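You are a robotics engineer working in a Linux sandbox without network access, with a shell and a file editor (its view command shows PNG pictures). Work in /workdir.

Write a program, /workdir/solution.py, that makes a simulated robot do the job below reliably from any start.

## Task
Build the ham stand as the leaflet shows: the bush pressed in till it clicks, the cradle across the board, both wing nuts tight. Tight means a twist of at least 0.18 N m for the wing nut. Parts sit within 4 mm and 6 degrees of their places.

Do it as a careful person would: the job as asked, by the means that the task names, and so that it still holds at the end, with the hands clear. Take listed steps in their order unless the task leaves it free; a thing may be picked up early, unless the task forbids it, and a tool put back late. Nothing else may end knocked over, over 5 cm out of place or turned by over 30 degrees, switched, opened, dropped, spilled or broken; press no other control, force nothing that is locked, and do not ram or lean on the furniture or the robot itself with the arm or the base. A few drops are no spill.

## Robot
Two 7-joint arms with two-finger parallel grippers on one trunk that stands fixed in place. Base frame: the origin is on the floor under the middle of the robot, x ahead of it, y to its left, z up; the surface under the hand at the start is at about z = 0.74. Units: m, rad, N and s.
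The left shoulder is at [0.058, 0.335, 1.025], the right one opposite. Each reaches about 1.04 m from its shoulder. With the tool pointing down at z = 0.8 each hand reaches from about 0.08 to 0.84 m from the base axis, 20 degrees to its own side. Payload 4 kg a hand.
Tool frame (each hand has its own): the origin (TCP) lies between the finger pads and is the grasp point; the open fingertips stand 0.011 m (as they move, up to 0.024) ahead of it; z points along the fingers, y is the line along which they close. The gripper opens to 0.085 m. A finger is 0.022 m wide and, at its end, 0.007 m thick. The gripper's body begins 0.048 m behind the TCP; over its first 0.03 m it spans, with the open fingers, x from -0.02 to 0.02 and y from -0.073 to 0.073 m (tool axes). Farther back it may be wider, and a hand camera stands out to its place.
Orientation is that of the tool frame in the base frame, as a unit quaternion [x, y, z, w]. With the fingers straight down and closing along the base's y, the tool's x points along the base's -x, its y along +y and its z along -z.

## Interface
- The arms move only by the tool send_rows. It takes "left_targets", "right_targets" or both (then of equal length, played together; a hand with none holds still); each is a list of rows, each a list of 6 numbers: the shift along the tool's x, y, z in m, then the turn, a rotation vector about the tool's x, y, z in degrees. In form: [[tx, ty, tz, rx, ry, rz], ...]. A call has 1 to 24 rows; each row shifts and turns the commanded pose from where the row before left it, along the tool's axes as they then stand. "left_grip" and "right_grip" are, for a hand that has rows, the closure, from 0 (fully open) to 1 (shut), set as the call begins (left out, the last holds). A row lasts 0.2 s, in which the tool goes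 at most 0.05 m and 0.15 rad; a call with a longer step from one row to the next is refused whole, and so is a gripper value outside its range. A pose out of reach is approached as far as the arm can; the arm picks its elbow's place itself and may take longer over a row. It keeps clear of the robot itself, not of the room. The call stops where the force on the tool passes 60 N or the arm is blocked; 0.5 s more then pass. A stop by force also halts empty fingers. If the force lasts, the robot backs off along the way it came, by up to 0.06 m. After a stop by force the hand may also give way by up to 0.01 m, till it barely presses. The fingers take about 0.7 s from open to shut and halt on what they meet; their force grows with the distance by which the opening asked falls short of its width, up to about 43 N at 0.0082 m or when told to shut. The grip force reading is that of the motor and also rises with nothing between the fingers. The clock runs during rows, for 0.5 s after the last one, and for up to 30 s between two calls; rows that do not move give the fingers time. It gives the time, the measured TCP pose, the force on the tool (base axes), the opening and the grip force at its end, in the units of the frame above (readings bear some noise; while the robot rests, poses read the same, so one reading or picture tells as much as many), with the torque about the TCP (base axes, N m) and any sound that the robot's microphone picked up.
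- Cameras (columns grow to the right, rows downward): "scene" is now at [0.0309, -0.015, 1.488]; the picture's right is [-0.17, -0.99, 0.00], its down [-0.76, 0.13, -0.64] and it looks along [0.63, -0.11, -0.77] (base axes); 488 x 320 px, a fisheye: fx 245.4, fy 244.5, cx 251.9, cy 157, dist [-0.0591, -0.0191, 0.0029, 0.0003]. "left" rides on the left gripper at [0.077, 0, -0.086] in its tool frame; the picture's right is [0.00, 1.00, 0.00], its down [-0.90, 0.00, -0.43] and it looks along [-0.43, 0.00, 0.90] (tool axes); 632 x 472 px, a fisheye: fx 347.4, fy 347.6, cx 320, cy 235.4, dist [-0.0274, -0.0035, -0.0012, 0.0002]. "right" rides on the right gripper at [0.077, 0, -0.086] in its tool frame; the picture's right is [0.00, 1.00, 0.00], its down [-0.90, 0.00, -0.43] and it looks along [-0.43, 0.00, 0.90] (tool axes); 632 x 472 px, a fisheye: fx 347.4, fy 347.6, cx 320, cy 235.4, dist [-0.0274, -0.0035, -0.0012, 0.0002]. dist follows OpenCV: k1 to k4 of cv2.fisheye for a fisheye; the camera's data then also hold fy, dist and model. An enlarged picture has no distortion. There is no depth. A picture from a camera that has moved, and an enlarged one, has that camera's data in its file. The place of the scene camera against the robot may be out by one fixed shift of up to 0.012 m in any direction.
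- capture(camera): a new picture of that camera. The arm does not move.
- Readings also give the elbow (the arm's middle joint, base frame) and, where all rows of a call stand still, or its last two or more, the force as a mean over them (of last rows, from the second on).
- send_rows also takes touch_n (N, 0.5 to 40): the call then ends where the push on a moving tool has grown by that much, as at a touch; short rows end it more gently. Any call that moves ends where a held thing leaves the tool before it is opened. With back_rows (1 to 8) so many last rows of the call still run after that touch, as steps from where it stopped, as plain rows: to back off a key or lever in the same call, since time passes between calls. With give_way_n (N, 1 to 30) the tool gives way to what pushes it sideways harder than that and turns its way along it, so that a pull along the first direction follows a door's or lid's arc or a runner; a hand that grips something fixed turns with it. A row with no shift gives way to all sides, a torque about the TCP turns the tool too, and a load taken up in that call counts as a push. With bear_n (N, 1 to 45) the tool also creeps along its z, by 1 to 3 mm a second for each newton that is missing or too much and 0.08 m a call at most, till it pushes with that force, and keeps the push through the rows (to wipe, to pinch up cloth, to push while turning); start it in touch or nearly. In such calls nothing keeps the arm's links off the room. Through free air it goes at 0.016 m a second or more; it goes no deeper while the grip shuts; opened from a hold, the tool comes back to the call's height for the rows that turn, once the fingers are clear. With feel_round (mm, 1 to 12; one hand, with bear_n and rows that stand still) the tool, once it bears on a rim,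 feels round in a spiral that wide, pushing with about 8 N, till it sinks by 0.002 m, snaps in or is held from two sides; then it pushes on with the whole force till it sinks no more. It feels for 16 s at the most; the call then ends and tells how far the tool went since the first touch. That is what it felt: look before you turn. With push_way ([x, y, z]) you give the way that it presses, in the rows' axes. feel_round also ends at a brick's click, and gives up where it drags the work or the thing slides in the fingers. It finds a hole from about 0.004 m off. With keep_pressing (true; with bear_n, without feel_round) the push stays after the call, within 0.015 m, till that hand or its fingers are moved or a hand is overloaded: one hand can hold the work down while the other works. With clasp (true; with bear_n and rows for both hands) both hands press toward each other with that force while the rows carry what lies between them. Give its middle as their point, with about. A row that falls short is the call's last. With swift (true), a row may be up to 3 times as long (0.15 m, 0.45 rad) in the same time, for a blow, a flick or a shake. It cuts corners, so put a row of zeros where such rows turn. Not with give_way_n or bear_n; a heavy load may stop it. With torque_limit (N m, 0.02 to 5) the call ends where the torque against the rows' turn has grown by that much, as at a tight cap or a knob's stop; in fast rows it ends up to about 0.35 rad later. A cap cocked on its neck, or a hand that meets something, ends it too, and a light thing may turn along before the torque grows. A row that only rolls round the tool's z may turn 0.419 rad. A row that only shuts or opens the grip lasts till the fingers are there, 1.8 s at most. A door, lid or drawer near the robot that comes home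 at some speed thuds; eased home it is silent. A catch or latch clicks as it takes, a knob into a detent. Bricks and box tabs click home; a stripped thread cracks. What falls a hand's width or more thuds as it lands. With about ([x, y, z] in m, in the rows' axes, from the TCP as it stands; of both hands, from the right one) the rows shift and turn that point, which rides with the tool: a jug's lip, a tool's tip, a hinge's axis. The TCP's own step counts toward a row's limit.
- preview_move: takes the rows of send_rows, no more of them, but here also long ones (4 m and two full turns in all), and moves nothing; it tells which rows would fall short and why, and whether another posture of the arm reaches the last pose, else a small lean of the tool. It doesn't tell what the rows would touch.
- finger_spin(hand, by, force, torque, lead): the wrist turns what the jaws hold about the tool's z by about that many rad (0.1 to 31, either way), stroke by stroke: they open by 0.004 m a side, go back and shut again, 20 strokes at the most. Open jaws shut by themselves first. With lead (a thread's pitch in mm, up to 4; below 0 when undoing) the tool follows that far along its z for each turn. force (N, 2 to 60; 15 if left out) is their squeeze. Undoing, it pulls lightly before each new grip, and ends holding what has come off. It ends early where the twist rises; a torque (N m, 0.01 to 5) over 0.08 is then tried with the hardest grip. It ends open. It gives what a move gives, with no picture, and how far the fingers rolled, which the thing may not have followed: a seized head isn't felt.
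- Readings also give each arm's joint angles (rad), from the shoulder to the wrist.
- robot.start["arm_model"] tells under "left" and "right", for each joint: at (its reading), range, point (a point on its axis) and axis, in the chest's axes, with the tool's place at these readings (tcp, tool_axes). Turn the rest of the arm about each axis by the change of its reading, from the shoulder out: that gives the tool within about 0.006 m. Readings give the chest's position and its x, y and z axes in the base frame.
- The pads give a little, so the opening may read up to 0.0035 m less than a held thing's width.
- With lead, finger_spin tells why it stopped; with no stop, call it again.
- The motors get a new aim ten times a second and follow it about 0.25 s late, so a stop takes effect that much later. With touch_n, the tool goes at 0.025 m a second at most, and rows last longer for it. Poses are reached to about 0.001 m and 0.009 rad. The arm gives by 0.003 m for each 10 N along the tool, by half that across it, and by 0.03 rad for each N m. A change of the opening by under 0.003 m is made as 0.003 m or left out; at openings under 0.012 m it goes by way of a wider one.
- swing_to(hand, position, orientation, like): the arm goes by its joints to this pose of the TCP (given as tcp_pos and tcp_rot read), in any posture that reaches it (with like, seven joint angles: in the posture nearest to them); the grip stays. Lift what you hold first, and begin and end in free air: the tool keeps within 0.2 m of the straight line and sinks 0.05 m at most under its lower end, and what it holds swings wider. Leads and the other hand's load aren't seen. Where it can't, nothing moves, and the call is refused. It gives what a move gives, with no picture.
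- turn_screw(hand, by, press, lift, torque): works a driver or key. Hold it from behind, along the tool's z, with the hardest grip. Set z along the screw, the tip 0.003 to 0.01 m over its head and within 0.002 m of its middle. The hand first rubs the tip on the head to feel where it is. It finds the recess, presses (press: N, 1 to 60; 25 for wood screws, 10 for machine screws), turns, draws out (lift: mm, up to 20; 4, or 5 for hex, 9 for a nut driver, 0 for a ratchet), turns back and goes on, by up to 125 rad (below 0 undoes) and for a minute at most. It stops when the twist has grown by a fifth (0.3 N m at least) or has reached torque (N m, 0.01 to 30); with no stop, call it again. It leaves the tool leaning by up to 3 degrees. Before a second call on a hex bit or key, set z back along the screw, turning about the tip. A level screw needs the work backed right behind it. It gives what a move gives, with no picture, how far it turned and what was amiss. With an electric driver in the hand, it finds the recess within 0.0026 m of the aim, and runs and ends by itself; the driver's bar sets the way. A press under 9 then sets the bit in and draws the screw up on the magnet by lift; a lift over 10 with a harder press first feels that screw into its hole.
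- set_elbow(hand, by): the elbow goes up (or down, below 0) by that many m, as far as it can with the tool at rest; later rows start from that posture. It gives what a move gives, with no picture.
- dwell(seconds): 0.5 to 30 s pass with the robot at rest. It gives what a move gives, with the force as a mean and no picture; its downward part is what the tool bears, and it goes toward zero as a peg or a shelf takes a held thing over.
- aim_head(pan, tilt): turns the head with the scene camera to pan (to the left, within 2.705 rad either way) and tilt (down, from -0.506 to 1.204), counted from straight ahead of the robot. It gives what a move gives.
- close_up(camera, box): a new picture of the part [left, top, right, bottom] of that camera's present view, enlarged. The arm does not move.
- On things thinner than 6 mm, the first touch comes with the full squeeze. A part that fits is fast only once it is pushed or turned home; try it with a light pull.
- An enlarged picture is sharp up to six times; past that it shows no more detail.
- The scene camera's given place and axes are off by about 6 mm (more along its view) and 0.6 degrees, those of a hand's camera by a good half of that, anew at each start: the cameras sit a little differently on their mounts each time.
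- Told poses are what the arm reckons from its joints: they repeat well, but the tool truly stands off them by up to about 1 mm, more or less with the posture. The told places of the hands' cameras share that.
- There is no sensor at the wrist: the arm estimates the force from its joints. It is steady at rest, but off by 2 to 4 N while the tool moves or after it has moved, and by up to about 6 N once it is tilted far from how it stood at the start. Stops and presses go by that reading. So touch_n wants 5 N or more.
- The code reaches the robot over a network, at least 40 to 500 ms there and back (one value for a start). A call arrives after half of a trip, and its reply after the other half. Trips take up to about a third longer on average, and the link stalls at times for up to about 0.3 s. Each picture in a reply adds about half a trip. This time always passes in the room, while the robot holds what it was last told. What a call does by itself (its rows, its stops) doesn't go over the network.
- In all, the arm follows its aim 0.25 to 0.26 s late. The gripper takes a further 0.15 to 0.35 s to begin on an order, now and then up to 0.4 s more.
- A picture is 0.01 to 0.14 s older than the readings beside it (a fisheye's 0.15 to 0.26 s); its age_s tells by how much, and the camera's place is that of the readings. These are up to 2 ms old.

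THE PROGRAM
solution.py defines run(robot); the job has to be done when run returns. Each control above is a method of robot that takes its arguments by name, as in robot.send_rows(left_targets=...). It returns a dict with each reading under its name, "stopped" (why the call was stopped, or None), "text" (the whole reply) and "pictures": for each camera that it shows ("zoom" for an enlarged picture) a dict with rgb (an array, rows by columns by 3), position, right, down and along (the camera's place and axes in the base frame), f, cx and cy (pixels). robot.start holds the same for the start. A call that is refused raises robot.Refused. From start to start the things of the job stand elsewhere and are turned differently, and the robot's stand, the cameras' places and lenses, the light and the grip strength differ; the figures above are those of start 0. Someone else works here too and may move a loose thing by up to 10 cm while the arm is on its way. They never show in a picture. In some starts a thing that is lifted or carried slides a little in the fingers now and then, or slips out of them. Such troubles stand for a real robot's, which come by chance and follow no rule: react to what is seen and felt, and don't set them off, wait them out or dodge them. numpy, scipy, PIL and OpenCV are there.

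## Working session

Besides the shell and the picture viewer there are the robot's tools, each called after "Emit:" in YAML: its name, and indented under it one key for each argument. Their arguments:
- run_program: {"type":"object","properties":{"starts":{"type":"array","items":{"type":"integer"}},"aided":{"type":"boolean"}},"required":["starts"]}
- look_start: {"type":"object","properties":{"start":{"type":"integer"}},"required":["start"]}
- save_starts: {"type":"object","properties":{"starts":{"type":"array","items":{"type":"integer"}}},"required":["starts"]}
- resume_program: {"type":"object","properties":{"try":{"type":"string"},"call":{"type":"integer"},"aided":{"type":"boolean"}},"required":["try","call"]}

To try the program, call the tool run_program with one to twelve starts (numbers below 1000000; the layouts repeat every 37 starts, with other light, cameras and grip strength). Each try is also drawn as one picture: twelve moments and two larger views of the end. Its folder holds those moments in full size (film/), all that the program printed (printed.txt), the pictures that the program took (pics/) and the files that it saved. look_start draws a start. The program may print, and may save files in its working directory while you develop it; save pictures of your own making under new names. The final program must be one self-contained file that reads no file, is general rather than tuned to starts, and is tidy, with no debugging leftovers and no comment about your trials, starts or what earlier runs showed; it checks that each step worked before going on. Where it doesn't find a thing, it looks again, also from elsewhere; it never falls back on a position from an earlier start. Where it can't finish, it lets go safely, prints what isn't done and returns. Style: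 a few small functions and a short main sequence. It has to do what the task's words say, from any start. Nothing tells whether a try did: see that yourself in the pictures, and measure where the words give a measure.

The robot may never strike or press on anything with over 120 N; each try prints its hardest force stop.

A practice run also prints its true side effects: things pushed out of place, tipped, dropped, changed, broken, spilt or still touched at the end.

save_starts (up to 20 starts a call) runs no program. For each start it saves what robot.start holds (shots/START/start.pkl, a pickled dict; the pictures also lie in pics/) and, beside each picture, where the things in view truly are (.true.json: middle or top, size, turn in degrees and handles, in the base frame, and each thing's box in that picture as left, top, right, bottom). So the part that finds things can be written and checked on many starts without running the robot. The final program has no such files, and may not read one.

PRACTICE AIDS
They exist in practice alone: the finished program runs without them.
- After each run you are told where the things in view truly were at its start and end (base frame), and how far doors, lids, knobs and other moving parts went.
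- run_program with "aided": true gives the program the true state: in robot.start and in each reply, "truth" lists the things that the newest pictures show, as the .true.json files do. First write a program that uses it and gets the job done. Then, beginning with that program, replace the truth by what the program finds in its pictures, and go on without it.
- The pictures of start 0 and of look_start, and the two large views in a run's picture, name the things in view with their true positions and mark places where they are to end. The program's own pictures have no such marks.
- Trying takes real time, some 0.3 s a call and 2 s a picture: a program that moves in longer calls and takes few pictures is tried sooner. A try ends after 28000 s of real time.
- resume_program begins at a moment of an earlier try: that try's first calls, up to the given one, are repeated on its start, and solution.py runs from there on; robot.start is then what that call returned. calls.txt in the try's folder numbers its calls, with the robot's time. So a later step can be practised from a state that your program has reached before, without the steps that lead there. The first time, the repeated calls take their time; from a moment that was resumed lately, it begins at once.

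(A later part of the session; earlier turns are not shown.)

```bash
cd /workdir && cat src/i_survey.py src/g_bench.py src/f_plan.py
```

```text
# ---------------------------------------------------------------- finding things

def head_view(robot, points):
    """The scene camera's enlarged picture round some points."""
    lens = robot.capture(camera="scene")["pictures"]["scene"]
    eye = camera_pose(lens)
    return View(close_up(robot, "scene", lens, carry(inv(eye), points), 300, 0), eye)


def find_big(robot, kind, places):
    """Looks for a big thing with the scene camera, at one place after another; gives its pose or None."""
    for x, y in places:
        centre = np.array([x, y, TABLE])
        robot.aim_head(pan=float(np.arctan2(y, x) / 2), tilt=0.7 if kind is LEAFLET else 0.85)
        view = head_view(robot, np.vstack([square(centre, 0.3), centre + UP * (0.35 if kind is LEAFLET else 0)]))
        worth, T = spy(Chart(view, centre, 0.2 + kind.solid.size / 2, 3 * MM), kind, kind.lays(4), 6, 8)[0]
        trace("big", [view], kind.solid, T, worth, T)
        if worth > 0.5:
            ray = carry(T, kind.solid.middle) - spot(view.pose)
            return shift(*ray / ray[2] * (kind.rests[0][2, 3] + TABLE - T[2, 3])) @ levelled(T, STANDING)
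    return None


def spot_board(bench):
    """Finds roughly where the board is with the scene camera."""
    pose, known = find_big(bench.robot, BOARD, [(0.65, 0.07), (0.65, -0.15), (0.65, 0.25), (0.5, 0), (0.8, 0)]), bench.board.pose
    if pose is None:
        raise Trouble("the board is not to be seen")
    if known is None or norm(spot(pose) - spot(known)) > 30 * MM or swivel(pose, known) > 4:
        bench.shift_board(pose)


def measure_board(bench):
    """Measures the board from above with a hand's camera; gives by how much that mends its place."""
    board, rough = bench.board, spot(bench.board.pose)
    hand = vantage(bench, bench.hands, square(rough, 0.08), FROM_ABOVE)
    if hand:
        bench.shift_board(refit_flat(board, hand.view(board.points, bench.relief(hand).blockers, widest=460)))
    return spot(board.pose) - rough


def find_furniture(bench):
    """Finds the board, the trays at its ends and the leaflet behind it."""
    spot_board(bench)
    x, y = spot(bench.board.pose)[:2]
    for tray, side in zip(bench.trays, (0.33, -0.33)):
        tray.pose = find_big(bench.robot, TRAY, [(x - 0.05, y + side), (x - 0.05, y + 1.4 * side)])
    bench.leaflet.pose = find_big(bench.robot, LEAFLET, [(x + 0.25, y + side) for side in (0, 0.2, -0.2)])
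    mend = shift(*measure_board(bench))
    for thing in [*bench.trays, bench.leaflet]:
        thing.pose = None if thing.pose is None else mend @ thing.pose


def refit_flat(thing, view):
    """Betters the pose of the board or a tray from a wide view."""
    T, match, _ = fit([view], thing.kind.solid, thing.pose, freedom((14, 14, 0.01), (0.002, 0.002, 2)), 8)
    trace("flat", [view], thing.kind.solid, T, match, thing.pose)
    return T if match > SEEN else thing.pose


def confirm(bench, hand, kind, guess):
    """Makes sure of a sighting in a closer picture and in one from aside; gives the pose or None."""
    points, relief = carry(guess, kind.solid.points), bench.relief(hand)
    views = [hand.view(points, relief.blockers)]
    T, match, _ = identify(views, kind, guess, relief)
    trace("cand", kind.name, match, views[0].tint(kind, T), carry(T, kind.solid.middle) / MM)
    if match < SURE or views[0].tint(kind, T) < 0.4:
        return None
    T, match, _ = identify(look(hand, points, relief, views), kind, T, relief)
    over_ground, over_things = hover(kind, T, relief)
    trace("ground", match, over_ground / MM, over_things / MM, in_board(bench.board, kind, T))
    return T if match > SURE and over_ground > -5 * MM and over_things < 15 * MM and not in_board(bench.board, kind, T) else None


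def in_board(board, kind, T):
    """Whether a pose would put a part well into the wood of the board."""
    points = carry(inv(board.pose) @ raised(T, 3 * MM), kind.solid.points)
    return BOARD.solid.holds(points + square(np.zeros(3), 3 * MM)[:, None]).all(0).any()


SURE = 0.65


def survey(bench, hand, centre, wanted):
    """Looks for the wanted things round a place, the big ones first. One that was lost may lie on others."""
    view = hand.view(square(centre, 0.2), widest=420)
    for tray in bench.trays:
        if tray.pose is not None and norm(spot(tray.pose) - centre) < 0.05:
            tray.pose = refit_flat(tray, view)
    chart = Chart(view, centre, 0.27, 1.2 * MM)
    for kind in sorted({thing.kind for thing in wanted}, key=lambda kind: -kind.solid.size):
        lays = [raised(poses, height * MM) for poses in kind.lays(np.clip(0.4 / kind.solid.size, 3, 15))
                for height in (6, 27)[:1 + bench.stocked]]
        doubts = 0
        for worth, guess in spy(chart, kind, lays, 6, 3, rivals(bench, kind)):
            missing = [thing for thing in wanted if thing.kind is kind and thing.pose is None]
            trace("worth", kind.name, worth, spot(guess) / MM) if missing and (worth > 0.4 or not doubts) else None
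            if not missing or worth < 0.5 or doubts == 3:
                break
            taken = view.sample(view.cover(rivals(bench, kind)), view.pixels(kind.top(guess))[None])
            if taken.mean() < 0.4 and hover(kind, guess, bench.relief(hand))[0] > -12 * MM:
                missing[0].pose = confirm(bench, hand, kind, guess)
                doubts += missing[0].pose is None


def rivals(bench, kind):
    """The shapes of the known things that a sighting of this kind must not be on."""
    return [shape for thing in bench.parts + [bench.holder] for shape in thing.shapes
            if thing.kind is kind or thing.seated or not bench.stocked]


def find_parts(bench, wanted, places):
    """Looks for things at some places, and then all over the table, the nearest places first."""
    middle = spot(bench.board.pose)
    grid = [middle + [x, y, 0] for x, y in product((-0.15, 0.02, 0.19), np.arange(-0.6, 0.7, 0.2))]
    grid.sort(key=lambda point: min(norm(point - place) for place in places[-1:]))
    for place in places + grid:
        if all(thing.pose is not None for thing in wanted if thing.seat is not None):
            return
        centre = np.r_[place[:2], TABLE]
        hand = vantage(bench, bench.hands, square(centre + 30 * MM * UP, 0.08), FROM_ABOVE)
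        if hand:
            survey(bench, hand, centre, [thing for thing in wanted if thing.pose is None])


def find_again(bench, thing):
    """Looks anew at a thing that is in doubt, and searches for it if it has gone."""
    if thing is bench.board:
        for hand in bench.hands:
            hand.park(bench.relief(hand))
        spot_board(bench)
        return measure_board(bench)
    middle, hand = thing.middle, vantage(bench, bench.hands, thing.points, FROM_ASIDE)
    views = look(hand, thing.points, bench.relief(hand)) if hand else []
    found = views and identify(views, thing.kind, thing.pose, bench.relief(thing, *bench.hands))
    if found and found.match > SURE:
        thing.pose = found.pose
        near = norm(thing.middle - carry(bench.board.pose @ thing.seat, thing.kind.solid.middle)) < 12 * MM
        thing.seated = near and sits(thing.kind, thing.pose, find_seat(bench, thing, views))
    else:
        thing.pose, thing.seated = None, False
        find_parts(bench, [thing], [middle])


# ---------------------------------------------------------------- the bench

def parts_in_order():
    """The parts in the leaflet's order, each with its seat on the board and the places on other parts that bear it."""
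    def place(x, y, z, yaw=0):
        return shift(x * MM, y * MM, z * MM) @ turn("z", yaw)

    bush = Thing(BUSH, place(0, -125, -14))
    uprights = [Thing(UPRIGHT, place(42, 135, -16, 180)), Thing(UPRIGHT, place(-42, 135, -16))]
    grooves = [(upright, np.array([5, 0, 156]) * MM) for upright in uprights]
    studs = [(upright, np.array([-3, 0, 232]) * MM) for upright in uprights]
    return [Thing(DISH, place(0, 10, -6.5)), bush, Thing(CRADLE, place(0, -125, -8), [(bush, 23 * MM * UP)]), *uprights,
            Thing(BRACE, place(0, 135, 80), grooves), Thing(SADDLE, place(0, 135, 140), studs),
            *(Thing(SLEEVE, place(x, 135, 166), [stud]) for x, stud in zip((45, -45), studs)),
            Thing(BAR, place(0, 135, 196), studs),
            *(Thing(NUT, place(x, 135, 209.8), [stud]) for x, stud in zip((45, -45), studs))]


class Bench:
    """The robot's hands and all that it knows to be on the table."""

    def __init__(self, robot):
        self.robot, self.hands = robot, [Hand(robot, "left"), Hand(robot, "right")]
        self.board, self.trays, self.parts = Thing(BOARD), [Thing(TRAY), Thing(TRAY)], parts_in_order()
        self.leaflet, self.holder = Thing(LEAFLET), Thing(HOLDER)
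        self.battens = {kind: Thing(BATTENS[kind]) for kind in BATTENS}
        self.things = [self.board, *self.trays, self.leaflet, self.holder, *self.parts, *self.battens.values()]
        self.stocked, self.doubts, self.mishaps, self.dice = False, [], 0, np.random.default_rng(0)

    @property
    def undone(self):
        return [part for part in self.parts if not part.done]

    def relief(self, *left_out):
        """The relief of all things and hands but some; a hand's load is left out with it."""
        left_out += tuple(hand.load for hand in self.hands if hand in left_out)
        return Relief([thing for thing in self.things + self.hands if thing not in left_out])

    def doubt(self, *things):
        self.doubts += [thing for thing in things if thing not in self.doubts]

    def other(self, hand):
        return self.hands[hand is self.hands[0]]

    def shift_board(self, pose):
        for part in self.parts:
            if part.seated:
                part.pose = pose @ inv(self.board.pose) @ part.pose
        self.board.pose = pose

    def make_way(self, hand):
        """Takes the other hand aside."""
        other = self.other(hand)
        if norm(spot(other.pose) - spot(other.home)) > 0.02:
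            other.park(self.relief(other))


# ---------------------------------------------------------------- choosing grips

STANDOFF, LIFT = 50 * MM, 35 * MM


def clearance(relief, tools, width):
    """What it costs in nearness to other things to open, come in and close at these tool poses (inf: a collision)."""
    points = np.vstack([fingers(opening).points for opening in (width, opening_for(width))])
    points = points[(points[:, 2] > 0) | (np.arange(len(points)) % 3 == 0)]
    cost = np.full(len(tools), np.inf)
    free = np.flatnonzero(relief.room(tools, np.vstack([points, BODY_SKIN])[::11], 1) > -MM)
    for hull, margin, least in ((BODY_SKIN, 9, 7 * MM), (points, 1, -MM)):
        for stage in (tools, backed(tools, STANDOFF), raised(tools, LIFT)):
            free = free[relief.room(stage[free], hull, margin) > least]
    cost[free] = np.clip(1 - relief.room(tools[free], points, 3) / (3.5 * MM), 0, 1.2) * 1.5
    return cost


def tool_costs(hand, tools, widths, relief, rise=LIFT, lean=50):
    """How awkward it is for a hand to take or leave something at each of some tool poses (inf: impossible)."""
    tilt = np.degrees(np.arccos(np.clip(-tools[..., 2, 2], -1, 1)))
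    cost = (tilt / lean) ** 2
    wrist = spot(backed(tools, hand.arm.lengths[2]))
    cost[(tilt > 95) | (norm(wrist - hand.arm.shoulder, axis=-1) > 0.75) | (wrist[..., 0] < 0.24)] = np.inf
    for width in np.unique(widths):
        some = np.isfinite(cost) & (widths == width)
        cost[some] += clearance(relief, tools[some], width)
    some = np.isfinite(cost)
    stages = (tools[some], raised(tools[some], rise), backed(tools[some], STANDOFF))
    cost[some] += np.max([hand.arm.postures(stage)[1] for stage in stages], 0).min(1)
    return cost


def grip_costs(hands, kind, poses, *more):
    """For each hand and grip, how awkward it is with the part at the best of some poses, and that pose."""
    grips, widths, dislike = kind.grips
    costs = np.array([tool_costs(hand, poses[:, None] @ grips, widths, *more) for hand in hands])
    return costs.min(1) + dislike, poses[costs.argmin(1)]


Move = namedtuple("Move", "hand thing grip source goal seats")


def plan(bench, thing, seats=True):
    """The next move of a part on the cheapest way to its seat, directly or by stops on the table; or else to any stop."""
    kind, hands, relief = thing.kind, bench.hands, bench.relief(thing, *bench.hands)
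    taking, sources = grip_costs(hands, kind, thing.pose @ kind.twins, relief)
    for hand, tool in thing.shunned:
        tools = sources[hands.index(hand)] @ kind.grips[0]
        taking[hands.index(hand)] += 4 * np.exp(-norm(tools[:, :3, 1:3] - tool[:3, 1:3], axis=(1, 2)) / 0.4)
    ends = [grip_costs(hands, kind, bench.board.pose @ thing.seat @ kind.seatings, relief, kind.rise, kind.lean)]
    if not seats or (taking + ends[0][0]).min() > 9:
        ends += [grip_costs(hands, kind, stop @ kind.twins, relief) for stop in stops_for(kind, bench.board, relief)]
    putting = np.array([costs for costs, _ in ends])
    left = np.r_[0, np.full(len(ends) - 1, np.inf)]
    for _ in range(3):
        onward = (putting + left[:, None, None]).min(0)
        left[1:] = (putting[1:] + onward).min((1, 2)) + 5
    total = taking + putting + (left if seats else np.r_[np.inf, np.zeros(len(ends) - 1)])[:, None, None]
    end, h, grip = np.unravel_index(total.argmin(), total.shape)
    trace("plan", kind.name, hands[h].name, kind.grips[1][grip], grip, end == 0, total.min(), angle((sources[h, grip] @ kind.grips[0][grip])[:3, 2], -UP), angle((ends[end][1][h, grip] @ kind.grips[0][grip])[:3, 2], -UP))
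    return Move(hands[h], thing, grip, sources[h, grip], ends[end][1][h, grip], end == 0) if np.isfinite(total.min()) else None


def next_move(bench, thing):
    """The next move of a part or, where no hand gets at it, one that takes a loose neighbour out of the way."""
    points = thinned(carry(thing.pose, thing.kind.solid.points), 60)[:, None, :2]
    gaps = {part: norm(points - carry(part.pose, part.kind.solid.points)[:, :2], axis=2).min()
            for part in bench.parts if part.pose is not None and not part.seated and part is not thing}
    for part in [thing] + sorted((part for part in gaps if gaps[part] < 50 * MM), key=gaps.get):
        move = plan(bench, part, seats=part is thing)
        if move:
            return move
    return None


def stops_for(kind, board, relief):
    """Free places in front of the board to put a part down in, in every way that it can lie."""
    sides = np.clip([0.03, -0.04, 0.1], board.pose[1, 3] - 0.13, board.pose[1, 3] + 0.13)
    stops = [shift(board.pose[0, 3] - 0.15, y, TABLE) @ lay for y in sides for lay in np.vstack(kind.lays(30))]
    room = relief.room(np.array(stops), kind.solid.points[::4], 15)
    return [stop for stop, free in zip(stops, room > -0.5 * MM) if free]


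def pushing_tools(points, line):
    """Tool poses of many leans in which the shut fingertips, just over the ground, touch some points from behind."""
    tools = np.array([turn("z", bearing) @ turn("x", tilt) @ DOWN @ turn("z", roll) @ shift(z=-fingertip(0))
                      for tilt, bearing, roll in product((8, 25, 42, 55, 68), range(0, 360, 30), range(0, 360, 30))])
    tips, middle = carry(tools, fingers(0).points), points.mean(0)
    lift = points[:, 2].min() + 2 * MM - tips[..., 2].min(1, keepdims=True)
    front = np.where(tips[..., 2] + lift < points[:, 2].max(), tips @ line, -1).max(1, keepdims=True)
    tools[:, :3, 3] += middle * [1, 1, 0] + lift * UP + (((points - middle) @ line).min() - front) * line
    return np.vstack([shift(*aside * MM * np.cross(line, UP)) @ tools for aside in (0, -8, 8)])


def plan_push(bench, thing):
    """The push that brings a part to where it is easiest to grip: the hand, its first and last pose, and the way."""
    relief, full, points = bench.relief(thing, *bench.hands), bench.relief(*bench.hands), thing.points
    ground, choices = points[:, 2].min(), [(np.inf,)]
    for bearing, length in product(range(0, 360, 30), (10 * MM, 22 * MM, 45 * MM, 80 * MM)):
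        line = turn("z", bearing)[:3, 0]
        rooms = relief.room(np.array([shift(*along * line) for along in np.linspace(0, length, 9)]), points, 1)
        if rooms.min() < min(rooms[0], 0) - 5 * MM:
            continue
        fall, tools = max(rooms[-1], 0), pushing_tools(points, line)
        moved = shift(*length * line - fall * UP) @ thing.pose
        there = min(grip_costs(bench.hands, thing.kind, moved @ thing.kind.twins, relief)[0].min(), 20)
        there += 40 * sum(np.maximum(relief.height(points + length * line, margin) - ground, 0).mean() for margin in (20, 50))
        there += 30 * norm(spot(moved) - [0.5, 0, ground]) + 30 * length + 100 * fall + bench.dice.uniform(0, 3)
        stages = [shift(*along * line) @ tools for along in (-6 * MM, length / 2, length)]
        for hand in bench.hands:
            cost = np.mean([tool_costs(hand, stage, 0, around) for stage, around in zip(stages, (full, relief, relief))], 0)
            choices.append((there + cost.min() / 2, hand, stages[0][cost.argmin()], stages[-1][cost.argmin()], length * line))
    return min(choices, key=lambda choice: choice[0])[1:]
```

```bash
cd /workdir && cat src/b_parts.py src/e_hand.py
```

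```text
# ---------------------------------------------------------------- the gripper's shape

def fingertip(width):
    """How far the fingertips stand ahead of the TCP at an opening."""
    return -0.033 + np.sqrt(0.057 ** 2 - (width / 2 - 0.006) ** 2)


@lru_cache(None)
def fingers(opening):
    """The fingers' outer bounds, in the tool frame, at an opening in millimetres."""
    tip, inner = fingertip(opening * MM) / MM, opening / 2
    pads = [box(22, thick, low, high, (0, side * (inner + thick / 2)))
            for thick, low, high in ((7, tip - 10, tip), (15, tip - 38, tip - 10)) for side in (1, -1)]
    link = [(inner, tip - 38), (inner + 22, tip - 38), (inner + 36, -60), (0.3 * inner + 4, -60)]
    return Solid(pads + [Prism(outline, -19, 19, "x") for outline in mirrored(link)], 4)


def pad_sides(opening):
    """The narrow sides of the two pads that face the hand's camera."""
    tip, inner = fingertip(opening * MM) / MM, opening / 2 + 1.64 - 0.0057 * opening
    return Solid([box(0.4, 4.94, tip - 38.7, tip - 5.25, (10.8, side * (inner + 2.47))) for side in (1, -1)], 1)


PALM = Solid([box(40, 146, -78, -56)], 30)
BODY = Solid([box(40, 146, -78, -48), rod(76, -140, -78), rod(94, -360, -140), box(55, 30, -120, -80, (67.5, 0)),
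              box(50, 100, -175, -145, (55, 0))], 12)
BODY_SKIN = BODY.points[~BODY.normals.any(1) | (np.arange(len(BODY.points)) % 5 == 0)]


# ---------------------------------------------------------------- the parts

FIRM = [(0, 8), (0, 14)]
FINE = [(side, bite) for side in (-6, 0, 6) for bite in (2.5, 4.5, 7, 11)]
STANDING, UPSIDE_DOWN = np.eye(4), turn("x", 180)
ON_SIDE, ON_BACK, ON_FRONT = turn("x", 90), turn("y", -90), turn("y", 90)
Pinch = namedtuple("Pinch", "point line width dislike least_bite", defaults=[0])


class Kind:
    """A sort of thing: its shape, the turns that leave it the same, the ways it can lie and be pinched.

    A pinch is a point, the line along which the jaws close, the width there and how little it is liked.
    A hold is where that point comes on the pads: how far to the side and how far behind the tips (the bite).
    The depth is how far the part slides to reach its seat, and the lean how far the hand may well tilt for that.
    """

    def __init__(self, name, tint, prisms, spacing, fold=2, flips=False, rests=(STANDING,), pinches=(), holds=FINE,
                 depth=0, rise=20, lean=30, rounded=False, threaded=False):
        self.name, self.tint, self.solid, self.lean = name, tint, Solid(prisms, spacing, rounded), lean
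        self.holds, self.depth, self.rise, self.fold, self.flips = holds, depth * MM, (depth + rise) * MM, fold, flips
        self.pinches = [Pinch(*pinch) for pinch in pinches]
        flip = shift(*self.solid.middle) @ UPSIDE_DOWN @ shift(*-self.solid.middle)
        self.twins = np.array([turn("z", 360 * k / fold) @ side for k in range(fold)
                               for side in [STANDING, flip][:1 + flips]])
        self.rests = [self.laid(rest) for rest in rests]
        self.seatings = np.array([turn("z", yaw) for yaw in range(0, 360, 30)]) if threaded else self.twins

    def laid(self, rest):
        """The pose in which the part lies that way round with its middle over the origin."""
        x, y, _ = carry(rest, self.solid.middle)
        return shift(-x, -y, -carry(rest, self.solid.points)[:, 2].min()) @ rest

    def lays(self, step):
        """For each rest, every way to lie in it over the origin, turned in steps of so many degrees."""
        spans = [360 / self.fold if abs(rest[2, 2]) > 0.9 else 180 if self.flips else 360 for rest in self.rests]
        return [np.array([turn("z", yaw) @ rest for yaw in np.arange(0, span, step)]) for rest, span in zip(self.rests, spans)]

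    def levelled(self, T):
        """The poses nearest to T in which the part lies in each of its rests, its middle kept; the nearest first."""
        poses = [levelled(T @ shift(*self.solid.middle), rest @ twin) @ shift(*-self.solid.middle)
                 for rest, twin in product(self.rests, self.twins)]
        return sorted(poses, key=lambda pose: swivel(pose, T))

    def lookalikes(self, T):
        """The pose and those, rocked, turned over or end for end, in which the part could lie there as well."""
        poses = [T]
        for flip in (STANDING, turn("x", 180), turn("y", 180), turn("z", 180)):
            turned = T @ shift(*self.solid.middle) @ flip @ shift(*-self.solid.middle)
            for other in self.levelled(turned):
                if swivel(other, turned) < 40 and all(self.skew(other, pose) > 12 for pose in poses):
                    poses.append(other)
        return poses

    def top(self, T):
        """Some points on the faces that lie uppermost in a pose."""
        points = carry(T, thinned(self.solid.skin[:-len(self.solid.points)], 300))
        return thinned(points[~self.solid.holds(carry(inv(T), points + 2 * MM * UP))
                              & (points[:, 2] > points[:, 2].min() + MM)], 24)

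    def skew(self, A, B):
        """The angle between two poses of the part, as far as it shows."""
        return angle(A[:3, 2], B[:3, 2]) if self.fold > 2 and not self.flips else min(swivel(A @ S, B) for S in self.twins)

    @cached_property
    def grips(self):
        """The ways to hold the part: tool poses in its frame, the widths held and how little each is liked."""
        found, points = [], self.solid.strewn(4 * MM)
        for point, line, width, dislike, least in self.pinches:
            line = np.array(line) / norm(line)
            square = Rotation.align_vectors([line], [[0, 1, 0]])[0].as_rotvec()
            for roll, flip, (side, bite) in product(range(0, 360, 15), (0, 180), self.holds):
                G = shift(*np.array(point) * MM) @ twist(np.r_[0, 0, 0, square]) @ turn("y", roll) @ turn("z", flip)
                G = G @ shift(side * MM, 0, bite * MM - fingertip(width * MM))
                if bite >= least and pinchable(carry(inv(G), points), width):
                    found.append((G, width, dislike + abs(side) / 12 + 3 / bite))
        return [np.array(column) for column in zip(*found)]


def opening_for(width):
    return min(width + 9, 85)


def pinchable(points, width):
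    """Whether both pads meet some points, given in the tool frame, at a width at which nothing else does."""
    aside, behind = 11 - np.abs(points[:, 0]) / MM, (fingertip(width * MM) - points[:, 2]) / MM
    held = points[(aside > 0) & (behind > 4) & (aside + behind > 7), 1] / MM
    return min(held.max(initial=0), -held.min(initial=0)) > width / 2 - 1.2 and not any(
        shape.holds(points).any() for shape in (fingers(width + 1), fingers(opening_for(width)), BODY))


X, Y, Z = np.eye(3)
WOOD, CLAY, BRASS = (0, 0.45, -0.45, 0.1), (0.3, 1, -0.6, 0.1), (-0.05, 0.5, -3, -0.5)
STEEL, PAPER, GREEN = (-0.08, 0.08, -0.12, 0.15), (-0.1, 0.2, -0.3, 0.15), (-0.7, -0.05, -0.5, 0.1)
WING = [(6, 1.8), (14.8, 5.3), (18.8, 11.8), (17.9, 19.6), (12.2, 19.5), (6, 10)]
CRADLE_ARM = [(0, 42), (51.8, 76), (54, 72.6), (0, 37.2)]

BOARD = Kind("board", WOOD, [box(150, 380, -27, 0), box(60, 90, -6.5, 0.01, (0, 10), cut=True),
                       rod(17.4, -19, 0.01, (0, -125), cut=True)]
             + [box(17.3, 37.3, -17.3, 0.01, (x, 135), cut=True) for x in (-42, 42)], 3, fold=1)
TRAY = Kind("tray", GREEN, [box(329.5, 224.5, 0, 12, corner=16), box(323, 218, 12.01, 4.2, corner=13, cut=True, taper=0.98)], 6)
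LEAFLET = Kind("leaflet", PAPER, [Prism([(-96, 0), (-92, 0), (42, 265), (38, 265)], -210, 210, "y")], 8, fold=1)
HOLDER = Kind("holder", WOOD, [rod(26, 0, 18), rod(11.6, 1, 18.01, cut=True)], 2, fold=12)
DISH = Kind("dish", CLAY, [box(55.6, 85.4, 0.3, 19.6, corner=7.7), box(49.9, 79.6, 5, 19.61, corner=6, cut=True)], 2,
            pinches=[((0, 0, 16), X, 56, 0), ((0, 20, 16), X, 56, 1), ((0, 41.3, 16), Y, 3, 3)], depth=6.5, rounded=True)
BUSH = Kind("bush", BRASS, [rod(16, 0, 14), rod(30, 14, 23), *bore(10.6, 12.85, 0, 23)], 2, fold=12,
            rests=(STANDING, UPSIDE_DOWN, ON_SIDE), pinches=[((0, 0, 19.5), X, 30, 0), ((0, 0, 5), X, 16, 1)], depth=14)
CRADLE = Kind("cradle", STEEL, [rod(10, 0, 17), rod(22, 17, 40)]
              + [Prism(arm, -11, 11, axis="y") for arm in mirrored(CRADLE_ARM)], 2, rests=(STANDING, ON_SIDE, turn("y", 56)),
              pinches=[((0, 0, 36), Y, 22, 0), ((0, 0, 26), X, 22, 1), ((38, 0, 64.5), (-34, 0, 52), 4, 3)], depth=17)
UPRIGHT = Kind("upright", WOOD, [box(16, 36, 0, 16), box(16, 56, 16, 156), rod(6, 156, 230.8, (-3, 0)), rod(6, 230.8, 232, (-3, 0), taper=0.6),
                           box(6.02, 13.5, 96, 156.01, (5, 0), cut=True)], 3, fold=1,
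               rests=(STANDING, ON_BACK, ON_FRONT), holds=FIRM, depth=16, lean=60,
               pinches=[((x, 0, z), Y, 56, abs(z - 90) / 40) for x in (0, 4, -4) for z in (70, 100, 130)]
               + [((0, y, z), X, 16, abs(z - 90) / 40) for y in (-12, 12) for z in (80, 110, 140)])
BRACE = Kind("brace", WOOD, [box(78.8, 11.5, 0.25, 57.75)], 2, flips=True, rests=(STANDING, ON_SIDE), rounded=True,
             depth=60, rise=88, lean=22,
             pinches=[((0, 0, 50), Y, 12, 0), ((0, 0, 40), X, 79, 1), ((0, 0, 29), Z, 58, 1)], holds=FINE)
SADDLE = Kind("saddle", WOOD, [box(120, 50, 0, 26), Prism([(-27.52, 26.01), (0, 10), (27.52, 26.01)], -25.01, 25.01, "y", cut=True)]
              + [rod(7.4, -0.01, 26.01, (x, 0), cut=True) for x in (-45, 45)], 2,
              pinches=[((0, 0, 9), Y, 50, 0), ((20, 0, 17), Y, 50, 1)], depth=76)
SLEEVE = Kind("sleeve", STEEL, [rod(15, 0, 30), *bore(6.9, 8.6, 0, 30)], 1.5, fold=12, flips=True, rests=(STANDING, ON_SIDE),
              pinches=[((0, 0, 22), X, 15, 0), ((0, 0, 15), X, 15, 0.5), ((4.5, 0, 15), Z, 30, 2)], depth=50)
BAR = Kind("bar", STEEL, [box(120, 22, 0, 8)] + [rod(7.8, -0.01, 8.01, (x, 0), cut=True) for x in (-45, 45)], 2, flips=True,
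           pinches=[((x, 0, 4), Y, 22, x / 8) for x in (0, 28, 52)], depth=20)
NUT = Kind("wing nut", BRASS, [rod(15, 0, 11)] + [Prism(wing, -1.9, 1.9, axis="y") for wing in mirrored(WING)]
           + bore(6.6, 8.4, 0, 11), 1, rests=[STANDING] + [ON_SIDE @ turn("z", roll) for roll in (17, 0, -17)],
           pinches=[((0, 0, 8), Y, 15, 0), ((0, 0, 9), Z, 19, 2), ((0, 4.5, 5.5), Z, 11, 2)]
           + [((0, 0, 12), (1, y, 0), 37, 1, 5) for y in (0.3, 0, -0.3)],
           holds=list(product((-7, 0, 7), (2.5, 5, 8.2))), depth=6.2, rise=26, lean=60, threaded=True)
BATTENS = {BRACE: Kind("battens", WOOD, [box(72, 6, 0, 8, (0, y)) for y in (-17, 17)], 3),
           BAR: Kind("battens", WOOD, [box(6, 30, 0, 8, (x, 0)) for x in (-24, 24)], 3)}


# ---------------------------------------------------------------- the things on the table

TABLE, TRAY_FLOOR = 0.74, 0.744


class Thing:
    """A thing of some kind at a pose; a part also has a seat on the board and the parts that bear it there."""

    def __init__(self, kind, seat=None, bearers=(), pose=None):
        self.kind, self.seat, self.bearers, self.pose = kind, seat, bearers, pose
        self.seated, self.fast, self.shunned = False, kind not in (BUSH, NUT), []

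    @property
    def done(self):
        return self.seated and self.fast

    @property
    def points(self):
        return carry(self.pose, self.kind.solid.points)

    @property
    def middle(self):
        return carry(self.pose, self.kind.solid.middle)

    @property
    def shapes(self):
        return [] if self.pose is None else [(self.kind.solid, self.pose)]


class Relief:
    """The height of whatever stands on the table, to the millimetre; a low layer leaves out what only hangs over it."""

    CORNER, SHAPE, LOW = np.array([0.1, -0.9]), (1200, 1800, 2), TABLE + 0.097

    def __init__(self, things):
        shapes = [shape for thing in things for shape in thing.shapes]
        self.blockers = [(solid, T) for solid, T in shapes if solid is not TRAY.solid]
        self.maps = {0: np.full(self.SHAPE, TABLE, np.float32)}
        for points in (carry(T, solid.skin) for solid, T in shapes):
            for layer in (1, 0)[:1 + (points[:, 2].min() < self.LOW + 3 * MM)]:
                np.maximum.at(self.maps[0][..., layer], self.cells(points), points[:, 2].astype(np.float32))

    def cells(self, points):
        return tuple(np.clip((points[..., i] - self.CORNER[i]) / MM, 0, self.SHAPE[i] - 1).astype(np.int32) for i in (0, 1))

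    def height(self, points, margin=1):
        """The greatest height within a margin (mm) of each point."""
        if margin not in self.maps:
            self.maps[margin] = cv2.dilate(self.maps[0], np.ones((2 * margin + 1,) * 2, np.uint8))
        return self.maps[margin][(*self.cells(points), (points[..., 2] > self.LOW).astype(np.int32))]

    def room(self, poses, points, margin):
        """For each pose, how far the points that it carries stay above everything within the margin."""
        points = carry(poses.astype(np.float32), points.astype(np.float32))
        return (points[..., 2] - self.height(points, margin)).min(-1)


class Trouble(Exception):
    """A step did not go as it should, and some things may not be where they are thought to be."""

    def __init__(self, what, *doubts):
        super().__init__(what)
        self.doubts = doubts


# ---------------------------------------------------------------- hands

CAMERA = shift(0.077, 0, -0.086) @ turn("y", -25.56) @ turn("z", 90)
DOWN = turn("y", 180)
EMPTY = 0.6 * MM
PLAIN_EXITS = list(product((0, 0.05), (0, 0.03, 0.07, 0.12, 0.18, 0.25), [0]))
ALL_EXITS = list(product((0, 0.02, 0.04, 0.09), (0, 0.05, 0.11, 0.19), (0, -0.08, 0.08)))
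Station = namedtuple("Station", "pose angles toll")


def backed(T, distance):
    return T @ shift(z=-distance)


class Hand:
    """One arm with its gripper and camera. It keeps its measured pose and what it holds."""

    def __init__(self, robot, name):
        self.robot, self.name, start = robot, name, robot.start
        chest = shift(*start["chest position"])
        chest[:3, :3] = np.array(start["chest axes"]).T
        self.arm, self.lens, self.mount = Arm(start["arm_model"][name], chest), start["pictures"][name], CAMERA
        self.side = np.sign(self.arm.shoulder[1])
        self.home = shift(*self.arm.shoulder + [0.36, 0.1 * self.side, 0.06]) @ turn("z", 180) @ DOWN
        self.load, self.in_hand, self.origin, self.heard, self.refusals = None, None, None, "", []
        self.stand, self.drift = self.home, np.eye(4)
        self.note(start)

    @property
    def fingers(self):
        return fingers(round(self.width / MM))

    @property
    def shapes(self):
        return [(self.fingers, self.pose), (BODY, self.pose)]

    def note(self, reply):
        """Takes in the readings."""
        rot, place, self.angles, self.width, self.force = (np.array(reply[f"{self.name}_{key}"]) for key in (
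            "tcp_rot", "tcp_pos", "joint angles", "width", "wrist_force"))
        self.pose, self.reply = twist(np.r_[place, Rotation.from_quat(rot).as_rotvec()]), reply
        self.heard += "".join(line for line in reply["text"].splitlines() if line.startswith("heard"))
        self.parted = "left the tool" in str(reply.get("stopped"))
        if self.load:
            self.load.pose = self.pose @ self.in_hand
            if self.width < EMPTY or self.parted:
                raise Trouble(f"the {self.load.kind.name} slipped", self.load)

    def hold(self, pose):
        """Notes where the load is."""
        self.in_hand, self.load.pose = inv(self.pose) @ pose, pose

    def reached(self, T):
        return not self.reply["stopped"] and norm(spot(T) - spot(self.pose)) < 15 * MM

    def send(self, rows, **options):
        options[self.name + "_targets"] = np.c_[np.array(rows)[:, :3], np.degrees(np.array(rows)[:, 3:])].tolist()
        self.note(self.robot.send_rows(**options))

    def glide(self, *poses, pace=30 * MM, **options):
        """Goes straight from pose to pose, by so much a row; gives whether it got there."""
        path = [self.pose]
        for A, B in zip((self.pose, *poses), poses):
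            count = int(max(norm(spot(B) - spot(A)) / pace, swivel(A, B) / 7)) + 1
            path += [between(A, B, (step + 1) / count) for step in range(count)]
        for first in range(0, len(path) - 1, 24):
            leg = path[first:first + 25]
            self.send([untwist(inv(a) @ b) for a, b in zip(leg, leg[1:])], **options)
            if not self.reached(leg[-1]):
                return False
        return True

    def go(self, *poses, **options):
        if not (self.glide(*poses, **options) or self.parted and self.glide(*poses, **options)):
            raise Trouble(f"the {self.name} arm was held up")

    def roll(self, degrees, pace, **options):
        count = int(abs(degrees) / pace) + 1
        self.send([np.radians([0, 0, 0, 0, 0, degrees / count])] * count, **options)

    def open(self, opening):
        """Sets the opening, in millimetres."""
        if abs(self.width / MM - opening) > 1.5 or not opening:
            self.send([np.zeros(6)], **{self.name + "_grip": float(max(0, 1 - opening / 85.3))})

    def settle(self):
        self.note(self.robot.dwell(seconds=0.5))

    def hull(self):
        """Points on the hand and its load, in the tool frame."""
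        load = carry(self.in_hand, self.load.kind.solid.points[::3]) if self.load else np.zeros((0, 3))
        return np.vstack([self.fingers.points, BODY_SKIN, load])

    def can_glide(self, A, B, relief, near, least=-np.inf):
        """Whether the straight way is in reach and no tighter than its ends, of which the last has some room."""
        path = np.array([between(A, B, part) for part in np.linspace(0, 1, int(norm(spot(B) - spot(A)) / (10 * MM)) + 9)])
        rooms = [relief.room(path, hull, margin) for hull, margin in ((self.hull(), 0), (self.hull(), 3), (BODY_SKIN, 9))]
        angles, cost = self.arm.posture(thinned(path[:0:-1], 8), near)
        free = all(room[-1] > least and room.min() >= min(room[[0, -1]].min(), 5 * MM) - 1e-4 for room in rooms)
        return free and np.isfinite(cost) and np.abs(angles - near).max() < 1.5

    def arc(self, first, last, count):
        """The tool's poses while the joints turn evenly from one station to another."""
        part = np.linspace(0, 1, count)[:, None]
        path = self.arm.tool_pose(first.angles + part * (last.angles - first.angles))
        ends = [np.r_[spot(T) - spot(P), untwist(T @ inv(P))[3:]] for T, P in ((first.pose, path[0]), (last.pose, path[-1]))]
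        return np.array([nudged(T, mend) for T, mend in zip(path, (1 - part) * ends[0] + part * ends[1])])

    def can_swing(self, first, last, relief):
        path = self.arc(first, last, 30)
        stray = norm(spot(path) - np.linspace(spot(first.pose), spot(last.pose), 30), axis=1).max()
        sinks = path[[0, -1], 2, 3].min() - path[:, 2, 3].min()
        return stray < 0.19 and sinks < 0.045 and relief.room(path, self.hull()[::2], 20).min() > 20 * MM

    def withdrawn(self, T, height):
        """The pose raised, and drawn towards the shoulder as far as the arm's length asks."""
        way = spot(backed(raised(T, height), self.arm.lengths[2])) - self.arm.shoulder
        excess = norm(way[:2]) - np.sqrt(max(0.71 ** 2 - way[2] ** 2, 0))
        return shift(*-way[:2] / norm(way[:2]) * np.clip(excess, 0, height), height) @ T

    @cached_property
    def stations(self):
        """Easy postures high over the table, to swing by."""
        places = self.arm.shoulder + np.array([[0.3, 0.08, -0.05], [0.32, -0.1, -0.05]]) * [1, self.side, 1]
        trunks = self.arm.postures(np.array([at(place, DOWN) for place in places]))[0][:, 2, :4]
        wrists = [(0, 1.3), (0, 0.6), *product((-1.5, 1.5), (-1, -0.45, 0.45, 1))]
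        angles = np.array([np.r_[trunk, wrist, roll] for trunk, wrist, roll in product(trunks, wrists, (-2, 0, 2))])
        return [Station(T, q, 0) for T, q in zip(self.arm.tool_pose(angles), angles)]

    def exits(self, T, angles, relief, moves, toll=0):
        """Stations with room to swing that are a straight way off a pose: back, up and to the side."""
        poses = [shift(y=aside) @ self.withdrawn(backed(T, back), up) for back, up, aside in moves]
        return [Station(P, self.arm.posture([P], angles)[0] if i else angles, toll + 0.8 * bool(i) + 7 * norm(spot(P) - spot(T)))
                for i, (P, room) in enumerate(zip(poses, relief.room(np.array(poses), self.hull(), 20)))
                if room > 21 * MM and (not i or self.can_glide(T, P, relief, angles))]

    def route(self, starts, goals, relief):
        """The quickest chain of swings from a start to a goal, as its stations; empty where there is none."""
        def time(a, b):
            return 2 + 3 * np.abs(a.angles - b.angles).max() + b.toll

        stations = goals + self.stations + starts
        ahead = [0] * len(goals) + [min(time(a, goal) for goal in goals) for a in stations[len(goals):]]
        heap, done = [(a.toll, a.toll, [i]) for i, a in enumerate(starts, len(stations) - len(starts))], set()
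        for _ in range(1500):
            if not heap:
                break
            _, spent, way = heapq.heappop(heap)
            leg = [stations[i] for i in way[-2:]]
            if way[-1] in done or len(leg) > 1 and (self.refused(*leg) or not self.can_swing(*leg, relief)):
                continue
            if way[-1] < len(goals):
                return [stations[i] for i in way]
            done.add(way[-1])
            for i, b in enumerate(goals + self.stations):
                heapq.heappush(heap, (spent + time(leg[-1], b) + ahead[i], spent + time(leg[-1], b), way + [i]))
        return []

    def refused(self, a, b):
        return any(np.abs(np.r_[a.angles, b.angles] - swing).max() < 0.3 for swing in self.refusals)

    def travel(self, T, relief, then=()):
        """Goes through free air to a pose, in a posture that also suits those that follow; gives whether it could."""
        self.stand, self.drift = T, np.eye(4)
        for _ in range(12):
            postures = self.arm.choices([T, *then], self.angles)
            if postures and np.abs(postures[0][0] - self.angles).max() < 0.7 and self.can_glide(self.pose, T, relief, self.angles):
                self.go(T)
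                return True
            for moves in (PLAIN_EXITS, ALL_EXITS):
                goals = [goal for angles, cost in postures for goal in self.exits(T, angles, relief, moves, 3 * cost)]
                way = goals and self.route(self.exits(self.pose, self.angles, relief, moves), goals, relief)
                if way:
                    break
            else:
                trace("noway", len(goals), len(postures))
                return False
            self.approach(way[0].pose)
            if all(self.swing(station) for station in way[1:]):
                self.approach(T)
                return True
        return False

    def approach(self, T):
        if norm(spot(T) - spot(self.pose)) > 3 * MM:
            self.go(T)

    def reach(self, T, relief, then=()):
        if not self.travel(T, relief, then):
            raise Trouble(f"the {self.name} arm finds no free way")

    def park(self, relief):
        """Goes aside with the fingers down, turned as the wrist likes it."""
        poses = np.array([self.home @ turn("z", yaw) for yaw in range(0, 360, 30)])
        angles, cost = self.arm.postures(poses)
        self.reach(poses[(cost + np.abs(angles - self.angles).max(2)).min(1).argmin()], relief)

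    def swing(self, station):
        """Goes to a station by the joints or, where the robot declines that, along the same arc; gives whether it got there."""
        trace("swing", self.name, self.angles, station.angles)
        start = Station(self.pose, self.angles, 0)
        try:
            self.note(self.robot.swing_to(hand=self.name, position=spot(station.pose).tolist(), like=station.angles.tolist(),
                                          orientation=Rotation.from_matrix(station.pose[:3, :3]).as_quat().tolist()))
        except self.robot.Refused:
            self.glide(*self.arc(start, station, int(np.abs(station.angles - start.angles).max() / 0.1) + 2)[1:])
            trace("arc", self.angles, six(inv(station.pose) @ self.pose), self.reply["stopped"])
        if self.reply["stopped"]:
            raise Trouble(f"the {self.name} arm was held up")
        if self.reached(station.pose) and swivel(self.pose, station.pose) < 5:
            return True
        self.refusals.append(np.r_[start.angles, station.angles])
        return False

    def view(self, points, blockers=(), widest=330):
        """An enlarged picture round some points, in which the fingers and other shapes may be in the way."""
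        self.settle()
        picture = close_up(self.robot, self.name, self.lens, carry(inv(self.pose @ self.mount), points), widest)
        self.pose = at(spot(self.pose), camera_pose(picture) @ inv(CAMERA))
        return View(picture, self.drift @ self.pose @ self.mount, [(self.fingers, self.pose), (PALM, self.pose), *blockers])

    def calibrate(self):
        """Finds how the camera sits on the hand from where it sees the finger pads."""
        views, pads = [], []
        for opening in (21, 76):
            self.open(opening)
            self.settle()
            pads.append(pad_sides(self.width / MM))
            corners = carry(inv(CAMERA), pads[-1].points)
            views.append(View(close_up(self.robot, self.name, self.lens, corners, 330, 30), np.eye(4)))
        T, match, _ = fit(views, pads, inv(CAMERA), freedom(3, 0.3))
        if match > 0.6:
            self.mount = inv(T)
        return match


def camera_pose(picture):
    T = shift(*picture["position"])
    T[:3, :3] = Rotation.from_matrix(np.array([picture[axis] for axis in ("right", "down", "along")]).T).as_matrix()
    return T


def close_up(robot, camera, lens, points, widest, border=12):
    """The camera's enlarged picture round points that are given in its own frame."""
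    aside = norm(points[:, :2], axis=1, keepdims=True) + 1e-9
    off_axis = np.arctan2(aside, points[:, 2:])
    pixels = lens["f"] * points[:, :2] / aside * off_axis * (1 + lens["dist"][0] * off_axis ** 2) + [lens["cx"], lens["cy"]]
    size = np.array(lens["rgb"].shape[1::-1])
    low, high = np.clip(pixels.min(0), 0, size), np.clip(pixels.max(0), 0, size)
    side = np.clip((high - low).max() + 2 * border, size[0] / 6, min(widest, size[1]))
    corner = np.clip((low + high - side) / 2, 0, size - side)
    return robot.close_up(camera=camera, box=np.r_[corner, corner + side].astype(int).tolist())["pictures"]["zoom"]
```

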